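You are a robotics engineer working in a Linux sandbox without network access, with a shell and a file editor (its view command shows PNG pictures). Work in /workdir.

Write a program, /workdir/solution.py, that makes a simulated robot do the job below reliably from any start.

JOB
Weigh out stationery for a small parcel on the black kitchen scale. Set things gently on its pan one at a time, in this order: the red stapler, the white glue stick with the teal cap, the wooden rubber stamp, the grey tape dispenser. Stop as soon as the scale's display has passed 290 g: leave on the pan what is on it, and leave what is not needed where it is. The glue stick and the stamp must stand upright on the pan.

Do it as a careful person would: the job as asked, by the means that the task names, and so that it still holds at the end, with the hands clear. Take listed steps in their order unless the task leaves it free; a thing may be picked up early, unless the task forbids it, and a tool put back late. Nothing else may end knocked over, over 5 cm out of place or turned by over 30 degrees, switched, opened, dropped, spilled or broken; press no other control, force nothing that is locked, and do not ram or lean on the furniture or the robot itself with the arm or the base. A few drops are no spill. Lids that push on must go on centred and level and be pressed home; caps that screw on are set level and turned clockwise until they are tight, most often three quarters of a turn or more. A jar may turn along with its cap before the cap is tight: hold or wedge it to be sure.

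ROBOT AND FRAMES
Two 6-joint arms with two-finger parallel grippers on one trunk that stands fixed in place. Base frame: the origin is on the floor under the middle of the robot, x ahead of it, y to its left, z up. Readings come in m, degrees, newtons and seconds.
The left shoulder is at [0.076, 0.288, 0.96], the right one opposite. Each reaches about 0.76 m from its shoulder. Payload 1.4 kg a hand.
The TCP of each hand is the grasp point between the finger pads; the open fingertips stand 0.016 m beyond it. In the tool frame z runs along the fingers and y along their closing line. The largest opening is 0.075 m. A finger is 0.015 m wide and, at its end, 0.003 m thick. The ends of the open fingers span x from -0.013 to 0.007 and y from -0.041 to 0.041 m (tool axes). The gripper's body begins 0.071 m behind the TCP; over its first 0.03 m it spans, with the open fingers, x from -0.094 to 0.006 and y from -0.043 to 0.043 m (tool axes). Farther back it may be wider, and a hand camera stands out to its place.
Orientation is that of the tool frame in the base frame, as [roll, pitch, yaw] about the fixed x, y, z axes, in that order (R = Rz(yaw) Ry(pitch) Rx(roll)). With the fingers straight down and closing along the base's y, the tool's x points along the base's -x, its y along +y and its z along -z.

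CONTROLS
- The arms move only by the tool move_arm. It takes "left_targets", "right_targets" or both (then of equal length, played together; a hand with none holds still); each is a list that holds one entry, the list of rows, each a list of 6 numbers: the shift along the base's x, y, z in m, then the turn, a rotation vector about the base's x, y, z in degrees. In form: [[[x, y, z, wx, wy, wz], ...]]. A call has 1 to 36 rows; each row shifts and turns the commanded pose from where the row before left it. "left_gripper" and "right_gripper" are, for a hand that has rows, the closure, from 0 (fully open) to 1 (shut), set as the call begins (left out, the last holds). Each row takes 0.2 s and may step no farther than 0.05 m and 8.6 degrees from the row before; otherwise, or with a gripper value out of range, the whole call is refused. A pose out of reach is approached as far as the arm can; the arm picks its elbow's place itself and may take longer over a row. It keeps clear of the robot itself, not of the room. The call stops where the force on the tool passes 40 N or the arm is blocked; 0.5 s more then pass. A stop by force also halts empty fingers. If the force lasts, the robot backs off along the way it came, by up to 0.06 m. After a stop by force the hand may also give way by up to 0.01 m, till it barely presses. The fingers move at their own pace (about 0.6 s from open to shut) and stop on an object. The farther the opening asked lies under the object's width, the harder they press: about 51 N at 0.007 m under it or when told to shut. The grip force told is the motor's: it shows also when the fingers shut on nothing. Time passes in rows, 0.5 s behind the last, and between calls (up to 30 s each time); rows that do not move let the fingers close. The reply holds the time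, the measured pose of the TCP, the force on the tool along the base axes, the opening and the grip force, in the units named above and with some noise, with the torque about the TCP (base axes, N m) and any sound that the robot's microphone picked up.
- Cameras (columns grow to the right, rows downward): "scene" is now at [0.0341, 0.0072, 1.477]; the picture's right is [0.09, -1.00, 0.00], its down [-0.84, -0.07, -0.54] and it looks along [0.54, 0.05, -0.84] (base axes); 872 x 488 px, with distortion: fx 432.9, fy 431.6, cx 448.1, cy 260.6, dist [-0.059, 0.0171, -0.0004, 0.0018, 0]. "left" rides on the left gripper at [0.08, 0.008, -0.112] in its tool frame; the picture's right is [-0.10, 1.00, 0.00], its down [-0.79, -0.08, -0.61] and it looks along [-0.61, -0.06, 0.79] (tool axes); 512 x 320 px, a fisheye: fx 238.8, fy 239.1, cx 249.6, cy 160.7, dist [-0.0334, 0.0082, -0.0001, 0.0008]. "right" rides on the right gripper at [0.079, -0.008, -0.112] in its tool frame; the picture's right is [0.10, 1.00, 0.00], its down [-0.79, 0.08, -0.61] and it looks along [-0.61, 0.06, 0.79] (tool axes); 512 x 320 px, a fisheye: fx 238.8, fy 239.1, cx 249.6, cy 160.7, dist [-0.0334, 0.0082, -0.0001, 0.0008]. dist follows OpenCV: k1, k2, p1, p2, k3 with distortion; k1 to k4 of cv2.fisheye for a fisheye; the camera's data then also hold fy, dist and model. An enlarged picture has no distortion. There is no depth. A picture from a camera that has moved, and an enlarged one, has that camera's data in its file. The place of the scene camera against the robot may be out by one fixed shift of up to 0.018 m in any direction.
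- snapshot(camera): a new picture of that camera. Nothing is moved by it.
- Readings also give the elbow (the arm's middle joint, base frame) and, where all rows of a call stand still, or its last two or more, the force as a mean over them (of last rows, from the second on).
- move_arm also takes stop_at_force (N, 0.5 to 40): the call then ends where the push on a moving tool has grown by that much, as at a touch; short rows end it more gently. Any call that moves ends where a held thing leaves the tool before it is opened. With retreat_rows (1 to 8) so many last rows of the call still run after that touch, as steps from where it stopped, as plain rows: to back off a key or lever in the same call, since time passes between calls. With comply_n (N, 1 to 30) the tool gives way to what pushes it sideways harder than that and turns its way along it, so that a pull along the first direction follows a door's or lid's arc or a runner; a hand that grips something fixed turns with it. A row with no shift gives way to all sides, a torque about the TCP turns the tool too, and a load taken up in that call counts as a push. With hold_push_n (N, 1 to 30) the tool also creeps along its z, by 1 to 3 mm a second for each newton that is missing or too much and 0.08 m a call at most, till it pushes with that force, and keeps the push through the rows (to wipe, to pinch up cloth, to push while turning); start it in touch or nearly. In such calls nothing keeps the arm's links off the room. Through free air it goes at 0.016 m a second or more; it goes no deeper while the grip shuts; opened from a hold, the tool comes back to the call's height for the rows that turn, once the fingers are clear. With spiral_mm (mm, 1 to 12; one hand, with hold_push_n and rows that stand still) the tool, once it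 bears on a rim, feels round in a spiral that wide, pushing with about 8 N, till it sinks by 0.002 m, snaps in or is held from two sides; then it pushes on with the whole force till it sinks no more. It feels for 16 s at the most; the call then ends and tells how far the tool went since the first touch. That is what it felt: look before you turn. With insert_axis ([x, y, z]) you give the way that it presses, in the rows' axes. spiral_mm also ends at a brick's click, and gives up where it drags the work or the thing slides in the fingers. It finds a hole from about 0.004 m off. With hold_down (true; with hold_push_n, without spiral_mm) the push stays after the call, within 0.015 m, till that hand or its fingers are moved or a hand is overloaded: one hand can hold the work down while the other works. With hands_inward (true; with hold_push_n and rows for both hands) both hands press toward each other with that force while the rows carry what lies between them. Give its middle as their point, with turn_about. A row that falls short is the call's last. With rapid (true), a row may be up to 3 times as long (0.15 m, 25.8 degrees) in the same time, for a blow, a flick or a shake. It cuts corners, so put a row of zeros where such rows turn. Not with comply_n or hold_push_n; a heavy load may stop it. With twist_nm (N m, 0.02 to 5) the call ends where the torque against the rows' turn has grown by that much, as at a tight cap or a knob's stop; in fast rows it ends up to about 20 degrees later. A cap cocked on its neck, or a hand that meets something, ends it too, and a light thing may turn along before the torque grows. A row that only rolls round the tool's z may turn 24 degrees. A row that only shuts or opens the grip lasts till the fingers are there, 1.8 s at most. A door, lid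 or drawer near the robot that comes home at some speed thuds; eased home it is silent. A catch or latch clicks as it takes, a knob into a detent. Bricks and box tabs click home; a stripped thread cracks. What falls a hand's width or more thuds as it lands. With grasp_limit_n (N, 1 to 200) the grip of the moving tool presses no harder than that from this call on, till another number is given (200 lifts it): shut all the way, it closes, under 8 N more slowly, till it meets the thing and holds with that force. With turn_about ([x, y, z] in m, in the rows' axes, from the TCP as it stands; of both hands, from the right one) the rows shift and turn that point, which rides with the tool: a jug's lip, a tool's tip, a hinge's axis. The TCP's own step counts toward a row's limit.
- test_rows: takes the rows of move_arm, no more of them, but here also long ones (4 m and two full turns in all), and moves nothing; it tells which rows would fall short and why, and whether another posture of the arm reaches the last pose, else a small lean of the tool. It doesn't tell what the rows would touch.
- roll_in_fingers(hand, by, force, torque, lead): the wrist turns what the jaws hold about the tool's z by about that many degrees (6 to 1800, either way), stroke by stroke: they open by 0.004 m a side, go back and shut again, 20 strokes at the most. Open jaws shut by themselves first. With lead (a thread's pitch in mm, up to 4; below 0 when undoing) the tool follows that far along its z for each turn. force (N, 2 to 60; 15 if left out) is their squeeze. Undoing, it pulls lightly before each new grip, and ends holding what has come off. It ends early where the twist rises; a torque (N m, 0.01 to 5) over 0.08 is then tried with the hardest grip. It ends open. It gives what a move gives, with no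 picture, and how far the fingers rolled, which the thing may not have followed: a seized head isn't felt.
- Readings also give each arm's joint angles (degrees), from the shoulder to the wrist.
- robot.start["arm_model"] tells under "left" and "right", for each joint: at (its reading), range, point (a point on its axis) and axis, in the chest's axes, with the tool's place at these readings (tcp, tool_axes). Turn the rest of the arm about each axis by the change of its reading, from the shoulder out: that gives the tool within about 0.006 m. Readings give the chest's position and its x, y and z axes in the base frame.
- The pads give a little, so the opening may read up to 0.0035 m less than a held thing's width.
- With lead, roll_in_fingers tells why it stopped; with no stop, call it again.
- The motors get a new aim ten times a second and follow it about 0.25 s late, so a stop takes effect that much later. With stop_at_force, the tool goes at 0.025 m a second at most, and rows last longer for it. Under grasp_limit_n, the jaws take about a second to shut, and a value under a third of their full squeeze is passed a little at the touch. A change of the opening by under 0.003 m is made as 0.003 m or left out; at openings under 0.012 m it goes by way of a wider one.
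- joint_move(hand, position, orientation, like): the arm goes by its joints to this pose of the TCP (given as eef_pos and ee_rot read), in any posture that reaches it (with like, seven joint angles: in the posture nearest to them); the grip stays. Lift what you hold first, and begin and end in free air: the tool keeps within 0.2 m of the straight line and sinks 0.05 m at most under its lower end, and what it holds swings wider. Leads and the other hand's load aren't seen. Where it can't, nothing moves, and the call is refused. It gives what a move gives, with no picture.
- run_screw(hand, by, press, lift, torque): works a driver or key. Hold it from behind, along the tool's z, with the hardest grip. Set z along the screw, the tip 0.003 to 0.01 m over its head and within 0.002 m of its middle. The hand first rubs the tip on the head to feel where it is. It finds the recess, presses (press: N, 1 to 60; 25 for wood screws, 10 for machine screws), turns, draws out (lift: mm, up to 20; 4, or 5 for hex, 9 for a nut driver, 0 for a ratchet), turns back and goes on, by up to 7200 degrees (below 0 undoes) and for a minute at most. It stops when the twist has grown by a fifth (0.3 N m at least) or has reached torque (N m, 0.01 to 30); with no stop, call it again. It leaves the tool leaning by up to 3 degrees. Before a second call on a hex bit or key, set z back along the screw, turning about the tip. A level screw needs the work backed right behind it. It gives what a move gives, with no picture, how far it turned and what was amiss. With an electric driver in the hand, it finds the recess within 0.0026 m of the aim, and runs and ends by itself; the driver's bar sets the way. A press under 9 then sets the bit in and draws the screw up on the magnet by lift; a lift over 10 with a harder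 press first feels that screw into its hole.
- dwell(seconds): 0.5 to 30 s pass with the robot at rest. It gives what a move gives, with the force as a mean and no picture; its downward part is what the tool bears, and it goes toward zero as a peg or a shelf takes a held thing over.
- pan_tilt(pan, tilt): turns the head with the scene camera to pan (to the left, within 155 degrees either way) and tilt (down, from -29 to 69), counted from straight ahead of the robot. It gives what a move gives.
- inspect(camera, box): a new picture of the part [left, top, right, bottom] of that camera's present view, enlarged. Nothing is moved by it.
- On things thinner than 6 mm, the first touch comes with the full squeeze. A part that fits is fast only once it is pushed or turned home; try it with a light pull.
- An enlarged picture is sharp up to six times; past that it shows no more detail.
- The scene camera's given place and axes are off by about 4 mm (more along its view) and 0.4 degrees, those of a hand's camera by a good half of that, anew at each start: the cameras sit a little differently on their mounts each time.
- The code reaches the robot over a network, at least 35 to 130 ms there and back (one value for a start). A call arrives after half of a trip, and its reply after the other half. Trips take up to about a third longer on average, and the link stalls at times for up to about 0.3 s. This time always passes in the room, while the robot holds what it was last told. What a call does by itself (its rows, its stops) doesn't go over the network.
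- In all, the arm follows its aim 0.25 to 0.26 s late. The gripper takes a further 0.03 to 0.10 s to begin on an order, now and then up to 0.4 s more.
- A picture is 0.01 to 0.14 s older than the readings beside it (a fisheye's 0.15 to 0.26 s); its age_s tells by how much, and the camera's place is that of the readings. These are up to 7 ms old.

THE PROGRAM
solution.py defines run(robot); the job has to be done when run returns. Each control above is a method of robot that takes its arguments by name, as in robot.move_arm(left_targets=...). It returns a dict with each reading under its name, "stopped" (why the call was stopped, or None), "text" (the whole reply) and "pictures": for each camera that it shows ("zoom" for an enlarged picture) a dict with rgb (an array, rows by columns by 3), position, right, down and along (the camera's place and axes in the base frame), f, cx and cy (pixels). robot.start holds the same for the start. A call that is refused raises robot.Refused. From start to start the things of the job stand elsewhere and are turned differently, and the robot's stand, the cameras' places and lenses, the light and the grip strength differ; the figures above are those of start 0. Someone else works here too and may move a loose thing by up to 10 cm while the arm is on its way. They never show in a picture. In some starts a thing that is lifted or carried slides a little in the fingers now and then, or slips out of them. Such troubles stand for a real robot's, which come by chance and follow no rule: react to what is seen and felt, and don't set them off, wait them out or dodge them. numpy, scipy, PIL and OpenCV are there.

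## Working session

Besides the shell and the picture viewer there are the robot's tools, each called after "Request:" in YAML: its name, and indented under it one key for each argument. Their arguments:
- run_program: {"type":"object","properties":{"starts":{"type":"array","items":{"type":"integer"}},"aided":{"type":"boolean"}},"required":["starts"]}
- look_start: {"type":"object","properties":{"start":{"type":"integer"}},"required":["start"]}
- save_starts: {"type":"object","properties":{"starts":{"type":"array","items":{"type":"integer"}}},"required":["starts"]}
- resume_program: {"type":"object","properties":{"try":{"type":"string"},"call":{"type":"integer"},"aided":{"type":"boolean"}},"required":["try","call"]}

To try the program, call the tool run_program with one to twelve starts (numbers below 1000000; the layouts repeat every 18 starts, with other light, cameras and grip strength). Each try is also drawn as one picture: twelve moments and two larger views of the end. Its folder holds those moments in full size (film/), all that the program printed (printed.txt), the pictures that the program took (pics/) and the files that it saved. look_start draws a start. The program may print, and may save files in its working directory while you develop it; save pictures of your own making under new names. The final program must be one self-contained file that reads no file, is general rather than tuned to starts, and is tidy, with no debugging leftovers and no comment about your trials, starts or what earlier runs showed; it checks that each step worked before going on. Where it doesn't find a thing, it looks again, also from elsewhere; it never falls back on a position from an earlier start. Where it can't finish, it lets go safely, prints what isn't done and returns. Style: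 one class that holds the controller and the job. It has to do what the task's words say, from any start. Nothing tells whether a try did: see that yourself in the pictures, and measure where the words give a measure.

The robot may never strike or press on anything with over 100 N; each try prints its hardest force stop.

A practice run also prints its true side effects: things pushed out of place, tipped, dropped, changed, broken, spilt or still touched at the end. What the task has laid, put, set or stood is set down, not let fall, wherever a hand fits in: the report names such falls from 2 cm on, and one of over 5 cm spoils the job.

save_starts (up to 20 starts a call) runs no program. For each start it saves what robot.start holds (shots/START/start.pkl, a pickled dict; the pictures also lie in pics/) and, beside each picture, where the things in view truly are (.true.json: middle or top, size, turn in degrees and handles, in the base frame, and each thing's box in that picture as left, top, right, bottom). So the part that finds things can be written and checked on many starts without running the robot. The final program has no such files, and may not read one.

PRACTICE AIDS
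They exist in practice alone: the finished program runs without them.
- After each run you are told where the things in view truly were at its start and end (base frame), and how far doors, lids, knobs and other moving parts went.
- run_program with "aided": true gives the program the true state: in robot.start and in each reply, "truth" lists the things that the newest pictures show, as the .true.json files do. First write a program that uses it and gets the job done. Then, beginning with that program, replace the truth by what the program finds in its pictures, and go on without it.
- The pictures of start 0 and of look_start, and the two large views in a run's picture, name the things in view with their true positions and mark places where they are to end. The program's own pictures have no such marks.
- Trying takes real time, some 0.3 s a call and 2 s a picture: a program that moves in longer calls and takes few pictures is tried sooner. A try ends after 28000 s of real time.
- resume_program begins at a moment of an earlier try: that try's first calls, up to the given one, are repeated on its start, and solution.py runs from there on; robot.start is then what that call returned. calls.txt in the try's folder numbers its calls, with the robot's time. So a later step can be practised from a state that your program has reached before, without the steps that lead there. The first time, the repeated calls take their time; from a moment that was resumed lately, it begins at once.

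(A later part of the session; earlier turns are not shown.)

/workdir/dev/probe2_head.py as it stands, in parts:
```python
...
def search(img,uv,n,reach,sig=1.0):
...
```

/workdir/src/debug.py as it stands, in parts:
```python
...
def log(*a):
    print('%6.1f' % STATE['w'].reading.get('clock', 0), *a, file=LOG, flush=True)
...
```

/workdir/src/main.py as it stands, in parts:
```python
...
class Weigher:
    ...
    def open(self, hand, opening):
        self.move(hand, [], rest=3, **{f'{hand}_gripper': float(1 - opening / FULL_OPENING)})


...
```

Request:
run_program:
  starts: [104,205,306,407,508,609,710,811]

```text
start 104: the program ran to its end; ended at 175 s after 171 calls; force stops 0; side effects: none; picture: runs/011_start104/film.png
truly, at the start (base frame, m): stapler middle [0.56, -0.205, 0.756], turned -117.0 degrees; kitchen scale pan top [0.531, 0.0, 0.758], turned -90.0 degrees; glue stick middle [0.428, 0.118, 0.788], turned -144.0 degrees; rubber stamp middle [0.433, 0.241, 0.779], turned -171.0 degrees; tape dispenser middle [0.575, -0.389, 0.776], turned 4.0 degrees; brown paper bag middle [0.43, -0.675, 0.885]; kitchen scale tare button middle [0.427, -0.055, 0.759], slid to -0.0 (shut 0.0, open 0.002); kitchen scale middle [0.513, 0.0, 0.749], turned -90.0 degrees; stapler arm middle [0.559, -0.206, 0.781], turned to -0.0 degrees (shut 0.0, open 9.0)
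truly, at the end (base frame, m): stapler middle [0.534, -0.049, 0.774], turned -180.0 degrees; kitchen scale pan top [0.531, 0.0, 0.758], turned -90.0 degrees; glue stick middle [0.573, 0.031, 0.806], turned -144.0 degrees; rubber stamp middle [0.502, 0.04, 0.797], turned -169.0 degrees; tape dispenser middle [0.575, -0.389, 0.776], turned 4.0 degrees; brown paper bag middle [0.43, -0.675, 0.885]
truly, parts that move: kitchen scale tare button slides from 0 (shut) to 2 (open) mm: -0 at the start, -0 to -0 on the way, -0 at the end; stapler arm turns from 0 (shut) to 9 (open) degrees: -0 at the start, -0 to 0.2 on the way, -0 at the end; button of the front black pen slides from 0 (shut) to 6 (open) mm: -0 at the start, -0 to -0 on the way, -0 at the end; button of the side black pen slides from 0 (shut) to 6 (open) mm: -0 at the start, -0 to -0 on the way, -0 at the end; button of the rear black pen slides from 0 (shut) to 6 (open) mm: -0 at the start, -0 to -0 on the way, -0 at the end
The display reads 0 g.
The display reads 230 g.
The display reads 270 g.
The display reads 315 g.

start 205: the program ran to its end; ended at 164 s after 168 calls; force stops 0; side effects: none; picture: runs/011_start205/film.png
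truly, at the start (base frame, m): stapler middle [0.38, -0.329, 0.756], turned 0.0 degrees; kitchen scale pan top [0.478, -0.159, 0.758], turned -90.0 degrees; glue stick middle [0.311, -0.058, 0.788], turned -161.0 degrees; rubber stamp middle [0.382, 0.172, 0.779], turned 112.0 degrees; tape dispenser middle [0.433, -0.463, 0.776], turned 41.0 degrees; stapler arm middle [0.381, -0.329, 0.781], turned to -0.0 degrees (shut 0.0, open 9.0); kitchen scale tare button middle [0.374, -0.214, 0.759], slid to -0.0 (shut 0.0, open 0.002); kitchen scale middle [0.46, -0.159, 0.749], turned -90.0 degrees; green highlighter cap middle [0.711, -0.395, 0.847], turned -163.0 degrees; black pen middle [0.719, -0.404, 0.803], turned 170.0 degrees; teal marker cap middle [0.747, -0.378, 0.857], turned -164.0 degrees; black pen middle [0.727, -0.416, 0.8], turned 151.0 degrees; blue pen middle [0.737, -0.423, 0.801], turned 152.0 degrees; speckled pen cup middle [0.736, -0.409, 0.79], turned -90.0 degrees; black pen middle [0.747, -0.414, 0.8], turned 144.0 degrees; teal marker middle [0.75, -0.398, 0.808], turned -164.0 degrees
truly, at the end (base frame, m): stapler middle [0.474, -0.199, 0.774], turned 0.0 degrees; kitchen scale pan top [0.478, -0.159, 0.758], turned -90.0 degrees; glue stick middle [0.515, -0.131, 0.806], turned -163.0 degrees; rubber stamp middle [0.449, -0.121, 0.797], turned 170.0 degrees; tape dispenser middle [0.433, -0.463, 0.776], turned 41.0 degrees; kitchen scale tare button middle [0.374, -0.214, 0.759], slid to -0.0 (shut 0.0, open 0.002); stapler arm middle [0.476, -0.199, 0.799], turned to -0.0 degrees (shut 0.0, open 9.0); kitchen scale middle [0.46, -0.159, 0.749], turned -90.0 degrees; brown paper bag middle [0.33, -0.775, 0.885]
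truly, parts that move: stapler arm turns from 0 (shut) to 9 (open) degrees: -0 at the start, -0 to -0 on the way, -0 at the end; kitchen scale tare button slides from 0 (shut) to 2 (open) mm: -0 at the start, -0 to -0 on the way, -0 at the end; button of the front black pen slides from 0 (shut) to 6 (open) mm: -0 at the start, -0 to -0 on the way, -0 at the end; button of the side black pen slides from 0 (shut) to 6 (open) mm: -0 at the start, -0 to -0 on the way, -0 at the end; button of the rear black pen slides from 0 (shut) to 6 (open) mm: -0 at the start, -0 to -0 on the way, -0 at the end
The display reads 0 g.
The display reads 230 g.
The display reads 270 g.
The display reads 315 g.

start 306: the program ran to its end; ended at 174 s after 173 calls; force stops 0; side effects: none; picture: runs/011_start306/film.png
truly, at the start (base frame, m): stapler middle [0.566, -0.288, 0.756], turned 133.0 degrees; kitchen scale pan top [0.615, -0.05, 0.758], turned -90.0 degrees; glue stick middle [0.38, 0.021, 0.788], turned -139.0 degrees; rubber stamp middle [0.517, 0.152, 0.779], turned 133.0 degrees; tape dispenser middle [0.602, -0.423, 0.776], turned -161.0 degrees; kitchen scale tare button middle [0.511, -0.105, 0.759], slid to -0.0 (shut 0.0, open 0.002); brown paper bag middle [0.43, -0.725, 0.885]; kitchen scale middle [0.597, -0.05, 0.749], turned -90.0 degrees; stapler arm middle [0.565, -0.287, 0.781], turned to -0.0 degrees (shut 0.0, open 9.0)
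truly, at the end (base frame, m): stapler middle [0.617, -0.099, 0.774], turned -180.0 degrees; kitchen scale pan top [0.615, -0.05, 0.758], turned -90.0 degrees; glue stick middle [0.636, -0.029, 0.806], turned -99.0 degrees; rubber stamp middle [0.585, -0.001, 0.797], turned -170.0 degrees; tape dispenser middle [0.602, -0.423, 0.776], turned -161.0 degrees; brown paper bag middle [0.43, -0.725, 0.885]
truly, parts that move: kitchen scale tare button slides from 0 (shut) to 2 (open) mm: -0 at the start, -0 to -0 on the way, -0 at the end; stapler arm turns from 0 (shut) to 9 (open) degrees: -0 at the start, -0 to 0.1 on the way, -0 at the end; button of the front black pen slides from 0 (shut) to 6 (open) mm: -0 at the start, -0 to -0 on the way, -0 at the end
The display reads 0 g.
The display reads 230 g.
The display reads 270 g.
The display reads 315 g.

start 407: the program ran to its end; ended at 167 s after 168 calls; force stops 0; side effects: none; picture: runs/011_start407/film.png
truly, at the start (base frame, m): stapler middle [0.466, -0.284, 0.756], turned -128.0 degrees; kitchen scale pan top [0.527, -0.05, 0.758], turned -90.0 degrees; glue stick middle [0.341, 0.007, 0.788], turned 144.0 degrees; rubber stamp middle [0.355, 0.161, 0.779], turned 91.0 degrees; tape dispenser middle [0.361, -0.472, 0.776], turned 63.0 degrees; brown paper bag middle [0.33, -0.726, 0.885]; kitchen scale tare button middle [0.423, -0.105, 0.759], slid to -0.0 (shut 0.0, open 0.002); kitchen scale middle [0.509, -0.05, 0.749], turned -90.0 degrees; stapler arm middle [0.465, -0.285, 0.781], turned to -0.0 degrees (shut 0.0, open 9.0)
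truly, at the end (base frame, m): stapler middle [0.531, -0.088, 0.774], turned -180.0 degrees; kitchen scale pan top [0.527, -0.05, 0.758], turned -90.0 degrees; glue stick middle [0.567, -0.02, 0.806], turned 152.0 degrees; rubber stamp middle [0.498, -0.011, 0.797], turned 180.0 degrees; tape dispenser middle [0.361, -0.472, 0.776], turned 63.0 degrees; brown paper bag middle [0.33, -0.726, 0.885]; kitchen scale tare button middle [0.423, -0.105, 0.759], slid to -0.0 (shut 0.0, open 0.002)
truly, parts that move: kitchen scale tare button slides from 0 (shut) to 2 (open) mm: -0 at the start, -0 to -0 on the way, -0 at the end; stapler arm turns from 0 (shut) to 9 (open) degrees: -0 at the start, -0 to 0.4 on the way, -0 at the end; button of the front black pen slides from 0 (shut) to 6 (open) mm: -0 at the start, -0 to -0 on the way, -0 at the end; button of the side black pen slides from 0 (shut) to 6 (open) mm: -0 at the start, -0 to -0 on the way, -0 at the end
The display reads 0 g.
The display reads 230 g.
The display reads 270 g.
The display reads 315 g.

start 508: the program ran to its end; ended at 175 s after 175 calls; force stops 0; side effects: none; picture: runs/011_start508/film.png
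truly, at the start (base frame, m): stapler middle [0.437, -0.328, 0.756], turned 160.0 degrees; kitchen scale pan top [0.528, -0.187, 0.758], turned -90.0 degrees; glue stick middle [0.333, -0.01, 0.788], turned -121.0 degrees; rubber stamp middle [0.344, 0.075, 0.779], turned 42.0 degrees; tape dispenser middle [0.484, -0.466, 0.776], turned -165.0 degrees; stapler arm middle [0.436, -0.328, 0.781], turned to -0.0 degrees (shut 0.0, open 9.0); kitchen scale tare button middle [0.424, -0.242, 0.759], slid to -0.0 (shut 0.0, open 0.002); kitchen scale middle [0.51, -0.187, 0.749], turned -90.0 degrees
truly, at the end (base frame, m): stapler middle [0.531, -0.225, 0.774], turned -180.0 degrees; kitchen scale pan top [0.528, -0.187, 0.758], turned -90.0 degrees; glue stick middle [0.571, -0.157, 0.806], turned -119.0 degrees; rubber stamp middle [0.508, -0.149, 0.797], turned 0.0 degrees; tape dispenser middle [0.484, -0.466, 0.776], turned -165.0 degrees; kitchen scale tare button middle [0.424, -0.242, 0.759], slid to -0.0 (shut 0.0, open 0.002); stapler arm middle [0.529, -0.225, 0.799], turned to -0.0 degrees (shut 0.0, open 9.0); brown paper bag middle [0.38, -0.775, 0.885]
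truly, parts that move: stapler arm turns from 0 (shut) to 9 (open) degrees: -0 at the start, -0 to 0.2 on the way, -0 at the end; kitchen scale tare button slides from 0 (shut) to 2 (open) mm: -0 at the start, -0 to -0 on the way, -0 at the end; button of the front black pen slides from 0 (shut) to 6 (open) mm: -0 at the start, -0 to -0 on the way, -0 at the end; button of the side black pen slides from 0 (shut) to 6 (open) mm: -0 at the start, -0 to -0 on the way, -0 at the end
The display reads 0 g.
The display reads 230 g.
The display reads 270 g.
The display reads 315 g.

start 609: the program ran to its end; ended at 173 s after 177 calls; force stops 0; side effects: none; picture: runs/011_start609/film.png
truly, at the start (base frame, m): stapler middle [0.436, -0.264, 0.756], turned -110.0 degrees; kitchen scale pan top [0.468, -0.05, 0.758], turned -90.0 degrees; glue stick middle [0.383, 0.107, 0.788], turned -144.0 degrees; rubber stamp middle [0.349, 0.24, 0.779], turned -44.0 degrees; tape dispenser middle [0.474, -0.47, 0.776], turned -98.0 degrees; kitchen scale tare button middle [0.364, -0.105, 0.759], slid to -0.0 (shut 0.0, open 0.002); stapler arm middle [0.435, -0.265, 0.781], turned to -0.0 degrees (shut 0.0, open 9.0); kitchen scale middle [0.45, -0.05, 0.749], turned -90.0 degrees; green highlighter cap middle [0.761, -0.345, 0.847], turned -163.0 degrees
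truly, at the end (base frame, m): stapler middle [0.473, -0.091, 0.774], turned -180.0 degrees; kitchen scale pan top [0.468, -0.05, 0.758], turned -90.0 degrees; glue stick middle [0.509, -0.021, 0.806], turned -145.0 degrees; rubber stamp middle [0.449, -0.011, 0.797], turned 0.0 degrees; tape dispenser middle [0.474, -0.47, 0.776], turned -98.0 degrees; brown paper bag middle [0.38, -0.725, 0.885]; kitchen scale tare button middle [0.364, -0.105, 0.759], slid to -0.0 (shut 0.0, open 0.002); stapler arm middle [0.472, -0.091, 0.799], turned to -0.0 degrees (shut 0.0, open 9.0)
truly, parts that move: kitchen scale tare button slides from 0 (shut) to 2 (open) mm: -0 at the start, -0 to -0 on the way, -0 at the end; stapler arm turns from 0 (shut) to 9 (open) degrees: -0 at the start, -0 to 0.1 on the way, -0 at the end; button of the front black pen slides from 0 (shut) to 6 (open) mm: -0 at the start, -0 to -0 on the way, -0 at the end; button of the side black pen slides from 0 (shut) to 6 (open) mm: -0 at the start, -0 to -0 on the way, -0 at the end
The display reads 0 g.
The display reads 230 g.
The display reads 270 g.
The display reads 315 g.

start 710: the program ran to its end; ended at 181 s after 164 calls; force stops 0; side effects: none; picture: runs/011_start710/film.png
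truly, at the start (base frame, m): stapler middle [0.469, -0.209, 0.756], turned -24.0 degrees; kitchen scale pan top [0.432, -0.05, 0.758], turned -90.0 degrees; glue stick middle [0.285, 0.08, 0.788], turned 72.0 degrees; rubber stamp middle [0.27, 0.294, 0.779], turned -7.0 degrees; tape dispenser middle [0.431, -0.423, 0.776], turned -79.0 degrees; brown paper bag middle [0.33, -0.725, 0.885]; kitchen scale tare button middle [0.328, -0.105, 0.759], slid to -0.0 (shut 0.0, open 0.002); kitchen scale middle [0.414, -0.05, 0.749], turned -90.0 degrees; stapler arm middle [0.47, -0.21, 0.781], turned to -0.0 degrees (shut 0.0, open 9.0)
truly, at the end (base frame, m): stapler middle [0.43, -0.09, 0.774], turned 0.0 degrees; kitchen scale pan top [0.432, -0.05, 0.758], turned -90.0 degrees; glue stick middle [0.473, -0.02, 0.806], turned 93.0 degrees; rubber stamp middle [0.403, -0.01, 0.797], turned 10.0 degrees; tape dispenser middle [0.431, -0.423, 0.776], turned -79.0 degrees; brown paper bag middle [0.33, -0.725, 0.885]; kitchen scale tare button middle [0.328, -0.105, 0.759], slid to -0.0 (shut 0.0, open 0.002); stapler arm middle [0.431, -0.09, 0.799], turned to -0.0 degrees (shut 0.0, open 9.0)
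truly, parts that move: kitchen scale tare button slides from 0 (shut) to 2 (open) mm: -0 at the start, -0 to -0 on the way, -0 at the end; stapler arm turns from 0 (shut) to 9 (open) degrees: -0 at the start, -0 to -0 on the way, -0 at the end; button of the side black pen slides from 0 (shut) to 6 (open) mm: -0 at the start, -0 to -0 on the way, -0 at the end; button of the front black pen slides from 0 (shut) to 6 (open) mm: -0 at the start, -0 to -0 on the way, -0 at the end
The display reads 0 g.
The display reads 230 g.
The display reads 270 g.
The display reads 315 g.

start 811: the program ran to its end; ended at 158 s after 167 calls; force stops 0; side effects: none; picture: runs/011_start811/film.png
truly, at the start (base frame, m): stapler middle [0.494, -0.314, 0.756], turned 156.0 degrees; kitchen scale pan top [0.578, -0.142, 0.758], turned -90.0 degrees; glue stick middle [0.414, -0.073, 0.788], turned 101.0 degrees; rubber stamp middle [0.376, 0.014, 0.779], turned -141.0 degrees; tape dispenser middle [0.427, -0.428, 0.776], turned 165.0 degrees; brown paper bag middle [0.43, -0.725, 0.885]; kitchen scale tare button middle [0.474, -0.197, 0.759], slid to -0.0 (shut 0.0, open 0.002); stapler arm middle [0.493, -0.314, 0.781], turned to -0.0 degrees (shut 0.0, open 9.0); kitchen scale middle [0.56, -0.142, 0.749], turned -90.0 degrees
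truly, at the end (base frame, m): stapler middle [0.577, -0.181, 0.774], turned -180.0 degrees; kitchen scale pan top [0.578, -0.142, 0.758], turned -90.0 degrees; glue stick middle [0.612, -0.112, 0.806], turned 129.0 degrees; rubber stamp middle [0.545, -0.102, 0.797], turned -160.0 degrees; tape dispenser middle [0.427, -0.428, 0.776], turned 165.0 degrees; brown paper bag middle [0.43, -0.725, 0.885]; kitchen scale tare button middle [0.474, -0.197, 0.759], slid to -0.0 (shut 0.0, open 0.002)
truly, parts that move: kitchen scale tare button slides from 0 (shut) to 2 (open) mm: -0 at the start, -0 to -0 on the way, -0 at the end; stapler arm turns from 0 (shut) to 9 (open) degrees: -0 at the start, -0 to 0.1 on the way, -0 at the end; button of the front black pen slides from 0 (shut) to 6 (open) mm: -0 at the start, -0 to -0 on the way, -0 at the end; button of the side black pen slides from 0 (shut) to 6 (open) mm: -0 at the start, -0 to -0 on the way, -0 at the end
The display reads 0 g.
The display reads 230 g.
The display reads 270 g.
The display reads 315 g.
```

```bash
cd /workdir && cat dev/scan.py; python3 dev/scan.py 011 | cut -c1-220 | head -80
```

```text
import sys,re,glob
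for d in sorted(sum((glob.glob(f'runs/{a}*') for a in sys.argv[1:]),[])):
    L=open(d+'/log.txt').read().split('\n'); print('==',d,[l.split('MOUNTS')[1][:70] for l in L if 'MOUNTS' in l][-1:], L[-2])
    for l in L:
        m=re.search(r'fit #\d+ (\w+) (.*) m([\d.]+) v([\d.]+) s\d+ \[(.*) \| (.*)\]',l); show=False
        if m:
            sh=[abs(float(x)) for x in m[5].split()]; ro=[abs(float(x)) for x in m[6].split()]; mt=float(m[3]); v=float(m[4])
            if m[2]=='fingers': show=mt<0.2
            elif m[2]=='scale' and m[1]!='scene': show=v>0.3 and mt<0.65
            elif m[2]=='tape dispenser' and m[1]=='scene': show=mt>0.4 and max(sh)>5
            else: show=v>0.4 and (mt<0.5 or max(sh)>5.5 or max(ro)>3.5)
        elif 'recognise' in l:
            mt=float(re.search(r' m([\d.]+)',l)[1]); show=0.35<mt<0.65 and 'dispenser' not in l
        elif any(k in l for k in('!!','STOPPED','test_rows','Traceback','None')) or ('LOST' in l and 'dispenser' not in l): show=True
        if show: print(l[:170])
    print('   plans',[re.sub(r'\(.*\) heading','',l.split('PLAN ')[1]) for l in L if 'PLAN' in l])
== runs/011_start104 [' [array([ 1.7, -2.4,  2.4]), array([ 1.9, -1. , -3. ])] [array([-0.2, ']  171.7 END cpu 16
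  89.5    display scene None
 119.6     fit #110 left scale m0.60 v0.78 s105 [0.7 -1.4 0.3 | -0.0 -0.0 -0.1]
 125.8     fit #119 left glue stick m0.35 v0.55 s21 [0.4 -1.9 -1.0 | 2.4 3.7 -0.0]
 125.8     fit #119 left glue stick m0.45 v0.59 s34 [-0.4 -0.4 -1.1 | 1.8 6.2 -0.6]
 125.8     fit #119 left glue stick m0.56 v0.65 s68 [0.5 0.2 -0.8 | 0.2 11.5 -0.1]
 125.8     fit #119 left glue stick m0.56 v0.65 s68 [0.2 0.1 -0.3 | 0.1 -12.1 -0.1]
 125.8     fit #119 left glue stick m0.60 v0.67 s67 [-2.1 -0.3 4.1 | -0.1 -23.0 -0.0]
 125.8     fit #119 left glue stick m0.56 v0.66 s65 [-2.3 -0.3 4.6 | -0.0 -37.6 0.0]
   plans ['stapler right  63 tilt 25 0.0s', 'glue stick left  -45 tilt 35 0.3s', 'rubber stamp left  -60 tilt 35 0.3s']
== runs/011_start205 [' [array([-0.2, -1.1,  2.3]), array([ 2.1, -2.2, -1.2])] [array([ 0.5, ']  161.8 END cpu 16
 101.7     fit #99 right glue stick m0.62 v0.49 s19 [5.4 0.1 -8.7 | 0.2 9.5 0.1]
 101.7     fit #99 right glue stick m0.68 v0.57 s27 [-2.4 0.4 2.0 | -0.3 12.4 0.0]
 101.7     fit #99 right glue stick m0.73 v0.61 s30 [-4.9 0.4 5.4 | 0.1 -10.0 -0.1]
 101.7     fit #99 right glue stick m0.73 v0.67 s21 [-0.4 -0.1 -0.9 | 0.1 -4.7 -0.1]
 101.7     fit #99 right glue stick m0.50 v0.71 s15 [3.2 -0.1 -2.8 | 0.0 -4.6 -0.0]
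   plans ['stapler right  -0 tilt 20 0.0s', 'glue stick right  30 tilt 20 0.2s', 'rubber stamp left  -90 tilt 35 0.3s']
== runs/011_start306 [' [array([ 0.9,  0.4, -1. ]), array([ 0.1, -0.4,  1.6])] [array([-0.4, ']  172.0 END cpu 20
 109.8     fit #106 scene rubber stamp m0.34 v0.57 s9 [1.9 0.9 0.2 | -0.0 0.0 -0.0]
 109.8    recognise #109 rubber stamp at [ 215. -170.  772.] m0.37 v1.00 s53 (0.228 -0.178 0.739 yaw 0 lean 0.0)
 109.8   find rubber stamp LOST
 109.8     fit #111 right glue stick m0.32 v0.58 s21 [-3.0 0.0 5.4 | 1.3 -0.7 -0.1]
 109.8     fit #111 right glue stick m0.35 v0.59 s39 [3.6 0.3 -9.7 | -0.2 -0.1 -0.1]
 109.8     fit #111 right glue stick m0.50 v0.70 s49 [-0.2 0.2 1.2 | -0.0 12.0 0.1]
 109.8     fit #111 right glue stick m0.50 v0.70 s48 [-1.1 0.2 2.9 | -0.1 -10.4 0.1]
 109.8     fit #111 right glue stick m0.51 v0.71 s48 [-1.6 0.2 3.9 | -0.2 -22.4 0.1]
 109.8     fit #111 right glue stick m0.50 v0.70 s47 [-3.0 0.3 6.9 | -0.2 -34.5 0.1]
   plans ['stapler right  -47 tilt 35 0.1s', 'glue stick right  -15 tilt 45 1.1s', 'rubber stamp left  -75 tilt 40 0.5s']
== runs/011_start407 [' [array([-1.9,  2.4, -0.5]), array([ 0.1, -0.1,  2.4])] [array([ 0.6, ']  165.0 END cpu 17
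  49.7     fit #41 scene rubber stamp m0.58 v1.00 s27 [3.0 0.8 -1.3 | -0.1 -0.5 -5.9]
  53.0     fit #44 scene rubber stamp m0.60 v1.00 s28 [3.0 0.8 -1.4 | -0.1 -0.6 -6.5]
  63.8     fit #55 scene rubber stamp m0.61 v1.00 s28 [2.9 0.2 -1.0 | -0.1 -0.4 -5.8]
  74.5     fit #61 scene rubber stamp m0.53 v1.00 s25 [2.5 0.7 -1.1 | -0.2 -0.4 -5.6]
  93.8     fit #94 scene rubber stamp m0.61 v1.00 s29 [2.9 1.2 -0.9 | 0.1 -0.2 -6.7]
 110.0     fit #110 scene rubber stamp m0.60 v1.00 s28 [2.6 0.6 -1.0 | -0.2 -0.2 -5.7]
 113.7     fit #113 scene rubber stamp m0.61 v1.00 s28 [2.3 0.5 -1.1 | -0.4 -0.3 -4.3]
   plans ['stapler right  52 tilt 20 0.0s', 'glue stick right  15 tilt 40 0.6s', 'rubber stamp left  -105 tilt 30 0.3s']
== runs/011_start508 [' [array([ 0.2, -0.1,  0.6]), array([ 1.6, -0.8,  1. ])] [array([ 0.9, ']  172.3 END cpu 19
 146.3     fit #141 scene stapler m0.33 v0.41 s9 [1.8 0.1 0.2 | -0.0 -0.0 0.1]
 146.3   find stapler LOST
 151.0   find stapler LOST
 151.0     fit #148 right scale m0.49 v0.67 s26 [3.3 1.0 -1.5 | 2.6 -0.2 1.2]
   plans ['stapler right  -21 tilt 20 0.1s', 'glue stick right  45 tilt 30 0.4s', 'rubber stamp right  15 tilt 25 0.6s']
== runs/011_start609 [' [array([ 4.2,  0.3, -3.8]), array([ 3. , -0.1, -0. ])] [array([ 1.2, ']  170.7 END cpu 19
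  80.3     fit #67 right stapler m0.79 v0.77 s92 [0.1 0.1 1.0 | 0.1 -4.2 0.3]
 111.2     fit #108 left glue stick m0.48 v0.64 s37 [-2.4 -0.3 -1.1 | 0.0 -0.0 -0.0]
 111.2     fit #108 left glue stick m0.35 v0.54 s20 [0.7 -1.4 -5.3 | 2.6 7.3 0.1]
 111.2     fit #108 left glue stick m0.47 v0.57 s34 [1.4 -0.2 -8.4 | 1.1 6.3 -0.0]
 111.2     fit #108 left glue stick m0.49 v0.63 s37 [-2.2 -0.4 -1.5 | -0.1 11.7 0.1]
 111.2     fit #108 left glue stick m0.49 v0.63 s37 [-2.7 -0.4 -0.7 | -0.0 0.2 0.0]
 111.2     fit #108 left glue stick m0.47 v0.62 s35 [-3.2 -0.4 0.2 | 0.0 -11.2 -0.0]
 111.2     fit #108 left glue stick m0.47 v0.64 s36 [-3.7 -0.5 1.2 | 0.1 -23.7 -0.0]
 111.2     fit #108 left glue stick m0.28 v0.73 s24 [-0.9 0.8 4.0 | -0.4 -8.9 0.7]
 114.8     fit #111 left glue stick m0.44 v0.56 s43 [4.7 -0.3 -8.7 | -0.2 20.8 0.1]
 114.8     fit #111 left glue stick m0.44 v0.57 s44 [4.4 -0.3 -8.3 | -0.3 6.1 0.1]
 114.8     fit #111 left glue stick m0.48 v0.64 s83 [0.2 0.0 -0.4 | 0.2 11.6 -0.1]
 114.8     fit #111 left glue stick m0.48 v0.64 s83 [-0.0 -0.0 -0.1 | 0.2 -0.2 0.0]
 114.8     fit #111 left glue stick m0.50 v0.63 s82 [-0.2 -0.1 0.3 | 0.1 -12.0 -0.0]
 114.8     fit #111 left glue stick m0.50 v0.62 s80 [-0.5 -0.1 1.0 | 0.1 -24.7 -0.1]
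 114.8     fit #111 left glue stick m0.51 v0.62 s80 [-0.8 -0.1 1.5 | 0.0 -39.4 -0.1]
 118.0     fit #114 left glue stick m0.47 v0.64 s68 [0.2 -0.0 -0.4 | 0.1 -0.2 -0.0]
 118.0     fit #114 left glue stick m0.41 v0.55 s18 [1.8 -0.9 -2.7 | 1.7 13.8 -0.1]
 118.0     fit #114 left glue stick m0.16 v0.88 s39 [19.2 -0.7 7.2 | -1.2 3.4 0.1]
 118.0     fit #114 left glue stick m0.47 v0.62 s68 [1.1 0.3 -2.1 | 0.3 11.1 -0.1]
 118.0     fit #114 left glue stick m0.46 v0.62 s67 [0.8 0.2 -1.5 | 0.2 -0.7 -0.1]
 118.0     fit #114 left glue stick m0.47 v0.63 s68 [0.3 0.1 -0.6 | 0.2 -12.2 -0.0]
 118.0     fit #114 left glue stick m0.36 v0.71 s44 [5.5 1.6 -3.2 | -1.5 -0.6 2.1]
 118.0     fit #114 left glue stick m0.50 v0.62 s66 [-0.7 -0.1 1.3 | -0.0 -39.3 -0.0]
 123.1     fit #123 left glue stick m0.48 v0.63 s73 [0.3 -0.0 -0.4 | -0.0 -0.3 0.0]
 123.1     fit #123 left glue stick m0.58 v0.53 s24 [0.8 0.3 0.2 | -1.1 6.9 -0.1]
 123.1     fit #123 left glue stick m0.44 v0.57 s34 [3.7 -0.2 -7.0 | -0.3 6.6 0.1]
 123.1     fit #123 left glue stick m0.47 v0.62 s73 [1.1 0.0 -1.9 | -0.1 11.0 0.0]
 123.1     fit #123 left glue stick m0.47 v0.62 s73 [0.7 0.0 -1.4 | -0.0 -0.7 -0.0]
 123.1     fit #123 left glue stick m0.46 v0.62 s71 [0.4 -0.0 -0.8 | -0.1 -12.4 -0.0]
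 123.1     fit #123 left glue stick m0.48 v0.72 s47 [4.8 1.6 -1.6 | -1.5 0.8 2.2]
 123.1     fit #123 left glue stick m0.53 v0.63 s72 [-0.8 -0.2 1.4 | -0.1 -39.3 0.0]
   plans ['stapler right  70 tilt 20 0.1s', 'glue stick left  -60 tilt 30 0.3s', 'rubber stamp left  -75 tilt 25 0.3s']
== runs/011_start710 [' [array([ 4.1,  1.1, -2.6]), array([-3.4, -1.2,  1.3])] [array([ 0.9, ']  178.2 END cpu 16
  33.5     fit #15 left scale m0.58 v0.89 s103 [5.3 -37.4 21.9 | -5.4 -4.2 -0.6]
  56.5     fit #41 scene rubber stamp m0.64 v1.00 s35 [2.6 3.4 -1.3 | 0.6 -0.6 5.4]
```

View /workdir/runs/011_start306/film.png

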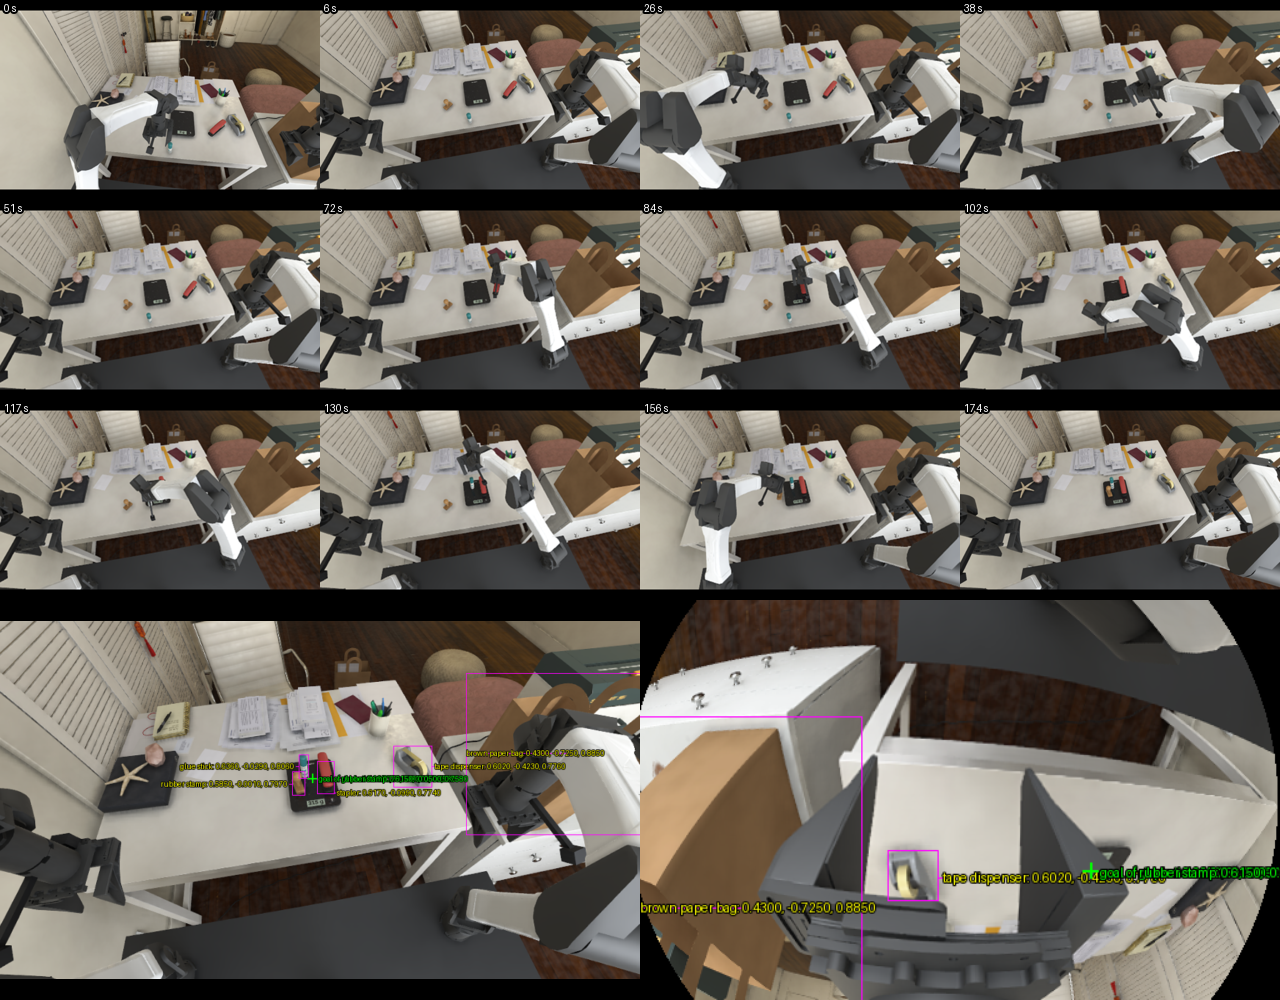

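```bash
cd /workdir && grep -v "fit #" runs/011_start306/log.txt | grep -v recognise | sed -n '60,200p' | cut -c1-190
```

```text
  71.9    move right 10 [ 599. -200.  819.] miss [1.2 -1.9 3.6 | 1.1 -0.3 -0.1] w 35.2 f 46 F [-6.3, -2.3, -0.9]
  71.9    sight right 6 error [9.6 -8.5 -6.2 | -3.5 3.2 1.3] change [0.0 0.0 0.0 | 0.0 0.0 0.0]
  71.9   carry (0.599 -0.199 0.778 yaw 156 lean 1.1)  -> scale (0.018 -0.050 0.018 yaw 180 lean 0.0) 11 top 36
  77.2    move right 11 [ 622. -106.  814.] miss [-1.0 -1.7 -1.8 | 0.3 0.4 -0.1] w 35.2 f 46 F [-2.9, -1.2, -1.6]
  77.2    sight right 7 error [10.0 -12.1 -9.4 | -4.0 2.7 1.1] change [-1.1 -2.2 -2.4 | -0.2 0.2 0.0]
  77.2   carry (0.622 -0.108 0.771 yaw -180 lean 0.3)  -> scale (0.018 -0.050 0.018 yaw 180 lean 0.0) 3 top 36
  77.2 LOWER right
  77.2    display scene 0
  78.9    move right 1 [ 623. -106.  803.] miss [-0.3 -1.6 0.3 | -0.2 0.2 0.2] w 35.2 f 46 F [-6.8, -3.5, -1.7]
  78.9    display scene 0
  79.8    move right 1 [ 623. -103.  802.] miss [0.5 1.0 0.7 | -0.0 -0.2 0.0] w 35.2 f 46 F [-1.3, -2.1, -0.5]
  79.8    display scene 0
  80.8    move right 1 [ 624. -105.  800.] miss [0.6 -0.8 0.1 | 0.1 -0.1 -0.0] w 35.2 f 46 F [4.5, 1.6, -0.5]
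  80.8    display scene 0
  81.7    move right 1 [ 623. -104.  798.] miss [-0.2 0.6 0.3 | 0.1 -0.1 0.1] w 35.2 f 46 F [2.6, 0.9, -0.7]
  81.7    display scene 173
  81.7 RELEASE right
  83.5    move right 0 [ 625. -102.  799.] miss [2.3 1.9 1.9 | 0.4 -0.8 0.1] w 75.0 f 0 F [-1.6, -1.1, -0.6]
  85.3    move right 1 [ 632. -100.  930.] miss [6.1 2.2 15.2 | 0.8 -2.3 -0.1] w 75.0 f 0 F [-10.8, -4.9, -2.6]
  89.3    move right 1 [ 200. -388.  998.] miss [-0.2 2.2 -2.4 | -0.4 0.7 0.3] w 75.0 f 0 F [1.2, -0.1, 1.4]
  89.3 SURVEY
  89.3   find stapler 
  89.3 MAKE_SURE_OF scale
  89.3 MAKE_SURE_OF stapler
  89.3    display scene 230
  89.3    display scene 230
  89.3 TAKE glue stick
  89.3 MAKE_SURE_OF glue stick
  89.3 PLAN glue stick right (0.388 0.015 0.740 yaw 83 lean 0.0) heading -15 tilt 45 1.1s
  96.8    move right 1 [387.  14. 912.] miss [-0.6 -1.2 -1.4 | 0.5 0.3 0.2] w 75.0 f 0 F [-1.7, -4.7, -0.6]
  96.8 CLOSE_IN right glue stick
  98.2    move right 0 [387.  14. 912.] miss [-0.6 -1.1 -1.4 | 0.5 0.3 0.2] w 75.0 f 0 F [-1.2, -4.7, -0.9]
  98.2   spot (0.390 0.013 0.737 yaw 83 lean 0.4) 
  99.7    move right 1 [389.  13. 861.] miss [-1.1 1.3 1.9 | 0.0 0.1 0.2] w 75.0 f 0 F [-0.1, 0.9, 1.0]
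 100.6    move right 1 [391.  12. 859.] miss [0.8 0.2 0.2 | 0.1 -0.0 0.0] w 75.0 f 0 F [-0.1, 0.9, 2.2]
 100.6   spot (0.389 0.012 0.738 yaw 82 lean 0.7) 
 102.1    move right 1 [389.  10. 808.] miss [-0.6 -1.0 -1.2 | -0.1 -0.1 -0.1] w 75.0 f 0 F [0.5, 0.7, 2.0]
 102.1   spot (0.387 0.013 0.740 yaw 82 lean 0.7) 
 103.2    move right 1 [388.  11. 811.] miss [0.2 -0.3 -1.2 | -0.4 0.1 0.2] w 75.0 f 0 F [-1.8, -4.0, 0.7]
 103.2   spot (0.386 0.014 0.740 yaw 81 lean 0.7) 
 104.3    move right 1 [387.  12. 812.] miss [0.5 -0.9 -0.4 | 0.1 0.1 -0.0] w 75.0 f 0 F [-1.9, -4.0, 1.3]
 107.7    move right 0 [387.  13. 812.] miss [1.2 -0.3 0.0 | 0.0 -0.1 -0.4] w 23.8 f 30 F [0.7, 0.1, 0.9]
 107.7 DELIVER
 108.8    move right 1 [385.  10. 823.] miss [-2.2 -3.1 -6.1 | -0.8 0.5 0.1] w 23.8 f 30 F [0.1, -0.1, -3.4]
 109.8    move right 1 [387.  12. 828.] miss [-0.2 -0.6 -0.5 | -0.1 0.0 0.1] w 23.8 f 30 F [0.0, 0.3, -1.6]
 109.8   find rubber stamp LOST
 109.8    sight right 8 error [17.7 -21.0 -3.1 | -5.5 0.6 1.6] change [0.9 1.6 0.5 | -0.2 0.1 0.1]
 109.8   carry (0.388 0.014 0.756 yaw 81 lean 0.4)  -> scale (0.038 0.020 0.018 yaw 120 lean 0.0) 24 top 36
 116.7    move right 10 [489.  -4. 852.] miss [0.6 1.3 5.3 | 0.9 0.1 -0.0] w 23.8 f 30 F [-3.3, -2.8, 0.3]
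 116.7   find rubber stamp 
 116.7    sight right 9 error [13.4 -15.5 -8.1 | -5.1 1.5 1.0] change [-0.1 1.1 0.1 | -0.1 -0.0 0.1]
 116.7   carry (0.488 -0.001 0.781 yaw 96 lean 1.8)  -> scale (0.038 0.020 0.018 yaw 120 lean 0.0) 16 top 36
 120.6    move right 10 [581. -20. 845.] miss [-1.7 0.8 -1.3 | -0.1 0.1 -0.1] w 23.8 f 30 F [-4.3, -1.2, 1.1]
 120.6    sight right 10 error [11.7 -11.7 -10.7 | -4.5 2.0 0.8] change [-0.4 1.4 0.2 | -0.0 0.0 0.1]
 120.6   carry (0.579 -0.019 0.774 yaw 111 lean 0.8)  -> scale (0.038 0.020 0.018 yaw 120 lean 0.0) 8 top 36
 123.3    move right 8 [646. -33. 847.] miss [0.6 0.5 0.9 | 0.0 -0.2 -0.2] w 23.8 f 30 F [-7.5, -2.8, -1.0]
 123.3    sight right 11 error [11.3 -9.7 -12.1 | -4.0 2.2 0.7] change [-1.2 1.2 -0.6 | 0.1 0.1 0.1]
 123.3   carry (0.643 -0.033 0.775 yaw 120 lean 0.2)  -> scale (0.038 0.020 0.018 yaw 120 lean 0.0) 3 top 36
 123.3 LOWER right
 123.3    display scene 230
 125.2    move right 1 [645. -33. 832.] miss [-0.7 0.1 -1.4 | 0.1 0.4 0.4] w 23.8 f 30 F [-5.2, -2.0, 0.8]
 125.2    display scene 230
 126.1    move right 1 [647. -32. 830.] miss [0.9 0.8 0.3 | 0.1 -0.3 0.1] w 23.8 f 30 F [1.1, 0.8, 1.9]
 126.1    display scene 234
 127.1    move right 1 [648. -33. 830.] miss [2.1 0.5 1.8 | 0.2 -0.5 0.1] w 23.8 f 31 F [4.2, 2.2, 0.5]
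 127.1    display scene 353
 127.1 RELEASE right
 128.9    move right 0 [647. -34. 828.] miss [0.9 -0.5 -0.2 | -0.1 -0.0 -0.0] w 74.5 f 0 F [0.2, 0.2, 0.8]
 130.5    move right 1 [647. -33. 915.] miss [0.2 0.6 1.1 | 0.2 -0.4 -0.1] w 74.5 f 0 F [-6.0, -3.0, -1.4]
 134.9    move right 1 [ 201. -393. 1005.] miss [0.9 -3.6 4.8 | -0.2 -0.2 0.2] w 74.5 f 0 F [2.1, -0.8, 1.5]
 134.9 SURVEY
 134.9   find glue stick 
 134.9 MAKE_SURE_OF scale
 134.9 MAKE_SURE_OF stapler
 134.9 MAKE_SURE_OF glue stick
 134.9    display scene 270
 134.9    display scene 270
 134.9 TAKE rubber stamp
 134.9 MAKE_SURE_OF rubber stamp
 134.9 PLAN rubber stamp left (0.523 0.146 0.739 yaw 133 lean 0.3) heading -75 tilt 40 0.5s
 141.2    move left 1 [525. 144. 913.] miss [1.8 -2.2 -1.6 | -0.2 0.0 0.2] w 75.0 f 0 F [-1.9, 1.3, 0.0]
 141.2 CLOSE_IN left rubber stamp
 142.6    move left 0 [525. 144. 913.] miss [1.8 -2.1 -1.6 | -0.2 0.0 0.2] w 75.0 f 0 F [-3.8, 0.7, -0.9]
 142.6   spot (0.523 0.145 0.740 yaw 133 lean 0.2) 
 144.3    move left 1 [523. 146. 852.] miss [-0.2 0.8 1.5 | -0.1 -0.1 0.3] w 75.0 f 0 F [-0.7, -0.4, 1.5]
 144.3   spot (0.524 0.146 0.739 yaw 133 lean 0.7) 
 145.8    move left 1 [524. 146. 799.] miss [0.6 -0.1 -0.4 | 0.4 0.1 -0.1] w 75.0 f 0 F [-1.0, -0.5, 0.8]
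 145.8   spot (0.524 0.147 0.739 yaw 133 lean 0.7) 
 149.3    move left 0 [524. 146. 797.] miss [-0.0 -0.4 -2.4 | -0.3 -0.2 -0.4] w 29.4 f 34 F [-1.6, -0.8, 1.3]
 149.3 DELIVER
 150.4    move left 1 [521. 146. 808.] miss [-3.4 -0.1 -4.9 | 0.2 1.1 -0.0] w 29.4 f 34 F [0.3, 0.3, -3.3]
 151.4    move left 1 [524. 146. 813.] miss [-0.4 -0.2 0.3 | 0.1 0.1 0.0] w 29.4 f 34 F [3.7, 0.1, -2.6]
 151.4    sight left 7 error [7.8 -10.8 0.7 | 2.3 -1.7 -0.9] change [0.4 -3.3 1.0 | 0.2 0.2 -0.2]
 151.4   carry (0.523 0.144 0.756 yaw 133 lean 1.0)  -> scale (-0.012 0.050 0.018 yaw -170 lean 0.0) 16 top 36
 156.5    move left 10 [568.  55. 836.] miss [1.2 1.3 3.0 | 0.4 -0.4 -0.2] w 29.4 f 34 F [-4.7, 2.2, -0.6]
 156.5    sight left 8 error [7.9 -7.1 1.0 | 2.1 -2.0 -0.1] change [-0.1 1.1 -0.9 | 0.0 -0.1 0.1]
 156.5   carry (0.567 0.058 0.777 yaw 168 lean 0.3)  -> scale (-0.012 0.050 0.018 yaw -170 lean 0.0) 8 top 36
 160.6    move left 8 [595.  -5. 834.] miss [-0.4 0.0 0.7 | -0.0 0.3 -0.2] w 29.4 f 35 F [-4.6, 3.9, 0.0]
 160.6    sight left 9 error [7.2 -5.7 1.8 | 2.1 -1.7 -0.1] change [0.3 2.2 -0.9 | 0.0 0.1 0.0]
 160.6   carry (0.593 -0.002 0.775 yaw -170 lean 0.3)  -> scale (-0.012 0.050 0.018 yaw -170 lean 0.0) 3 top 36
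 160.6 LOWER left
 160.6    display scene 270
 162.6    move left 1 [596.  -6. 821.] miss [0.7 -0.2 -0.3 | 0.3 -0.1 -0.1] w 29.4 f 35 F [-2.4, 1.1, 1.4]
 162.6    display scene 270
 163.5    move left 1 [597.  -5. 819.] miss [1.5 0.5 -0.0 | -0.1 -0.1 0.2] w 29.4 f 35 F [8.7, -4.6, -1.8]
 163.5    display scene 270
 164.4    move left 1 [595.  -6. 816.] miss [0.2 -0.7 -0.1 | -0.3 -0.3 -0.0] w 29.4 f 35 F [5.2, -3.7, 0.0]
 164.4    display scene 346
 164.4 RELEASE left
 166.3    move left 0 [595.  -6. 816.] miss [-0.3 -0.9 -0.6 | -0.1 -0.2 0.0] w 74.9 f 0 F [4.4, -1.5, 0.6]
 167.8    move left 1 [594.  -3. 910.] miss [-0.7 2.8 -4.6 | 0.3 0.4 0.2] w 74.9 f 0 F [-12.9, 7.0, -4.1]
 172.0    move left 1 [ 200.  387. 1007.] miss [-0.3 -3.3 6.6 | -0.1 -0.6 0.4] w 74.9 f 0 F [0.5, 0.5, -0.7]
 172.0 SURVEY
 172.0   find rubber stamp 
 172.0 MAKE_SURE_OF scale
 172.0 MAKE_SURE_OF stapler
 172.0 MAKE_SURE_OF glue stick
 172.0 MAKE_SURE_OF rubber stamp
 172.0    display scene 315
 172.0    display scene 315
 172.0 END cpu 20
```

```bash
cd /workdir && cat > dev/moved.py <<'EOF'
import sys,re,glob
import numpy as np
for d in sorted(sum((glob.glob(f'runs/{a}*') for a in sys.argv[1:]),[])):
    L=open(d+'/log.txt').read().split('\n'); last=None; seq={}
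    for l in L:
        m=re.search(r'recognise #\d+ (.*) at .* m([\d.]+) v([\d.]+) s\d+ \((\S+) (\S+) (\S+) yaw (\S+) lean (\S+)\)',l)
        if m and float(m[2])>0.5: last=m
        m2=re.search(r'^\s*([\d.]+)\s+find (.*?) (LOST|vs|$)',l)
        if m2 and m2[3]!='LOST' and last and last[1]==m2[2]:
            seq.setdefault(m2[2],[]).append('%s:(%s %s %s/%s)'%(m2[1].split('.')[0],last[4][1:],last[5].replace('0.','.'),last[7],last[8].split('.')[0]))
    print(d[5:], ' | '.join(k.split()[0]+' '+' '.join(v) for k,v in seq.items() if len(v)>(1 if k in('scale','tape dispenser') else 2)))
EOF
python3 dev/moved.py 009 010 011 | cut -c1-400; cat runs/011_start306/printed.txt; head -5 runs/011_start306/calls.txt; ls runs/011_start306
```

```text
009_start2 tape 3:(.431 -.409 -32/0) 93:(.431 -.409 -32/0) 143:(.431 -.409 -32/0)
010_start0 tape 4:(.605 -.418 -162/0) 88:(.605 -.418 -161/0) 135:(.605 -.418 -162/0)
010_start1 
010_start13 tape 3:(.518 -.419 58/0) 102:(.517 -.418 58/0) 121:(.518 -.419 57/0)
010_start16 tape 3:(.586 -.452 5/0) 90:(.586 -.452 5/0)
010_start3 stapler 3:(.554 -.234 -136/0) 83:(.534 -.104 -180/0) 114:(.534 -.104 -180/0) | tape 3:(.481 -.379 -169/0) 26:(.481 -.379 -169/0) 45:(.481 -.379 -169/0) 49:(.480 -.379 -169/0) 62:(.480 -.379 -170/0) 83:(.481 -.379 -169/0) 132:(.481 -.379 -169/0) 175:(.481 -.379 -169/0)
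010_start8 tape 3:(.438 -.434 -79/0) 131:(.438 -.434 -79/0)
011_start104 
011_start205 tape 5:(.429 -.473 41/0) 86:(.429 -.473 41/0)
011_start306 rubber 4:(.523 .146 -47/0) 116:(.523 .146 133/0) 172:(.593 -.006 10/0)
011_start407 rubber 4:(.367 .145 -89/0) 53:(.367 .145 91/0) 93:(.367 .145 91/0) 165:(.509 -.026 180/0)
011_start508 stapler 5:(.433 -.315 159/0) 86:(.528 -.215 -180/0) 155:(.528 -.215 180/0)
011_start609 tape 5:(.467 -.472 -98/0) 93:(.467 -.472 -98/0)
011_start710 
011_start811 
The display reads 0 g.
The display reads 230 g.
The display reads 270 g.
The display reads 315 g.
1 3.0 s move_arm
2 4.5 s move_arm
3 5.8 s pan_tilt
4 5.8 s snapshot
5 5.9 s inspect
calls.txt
film
film.png
log.txt
moves.pkl
pics
printed.txt
solution.py
views.pkl
```

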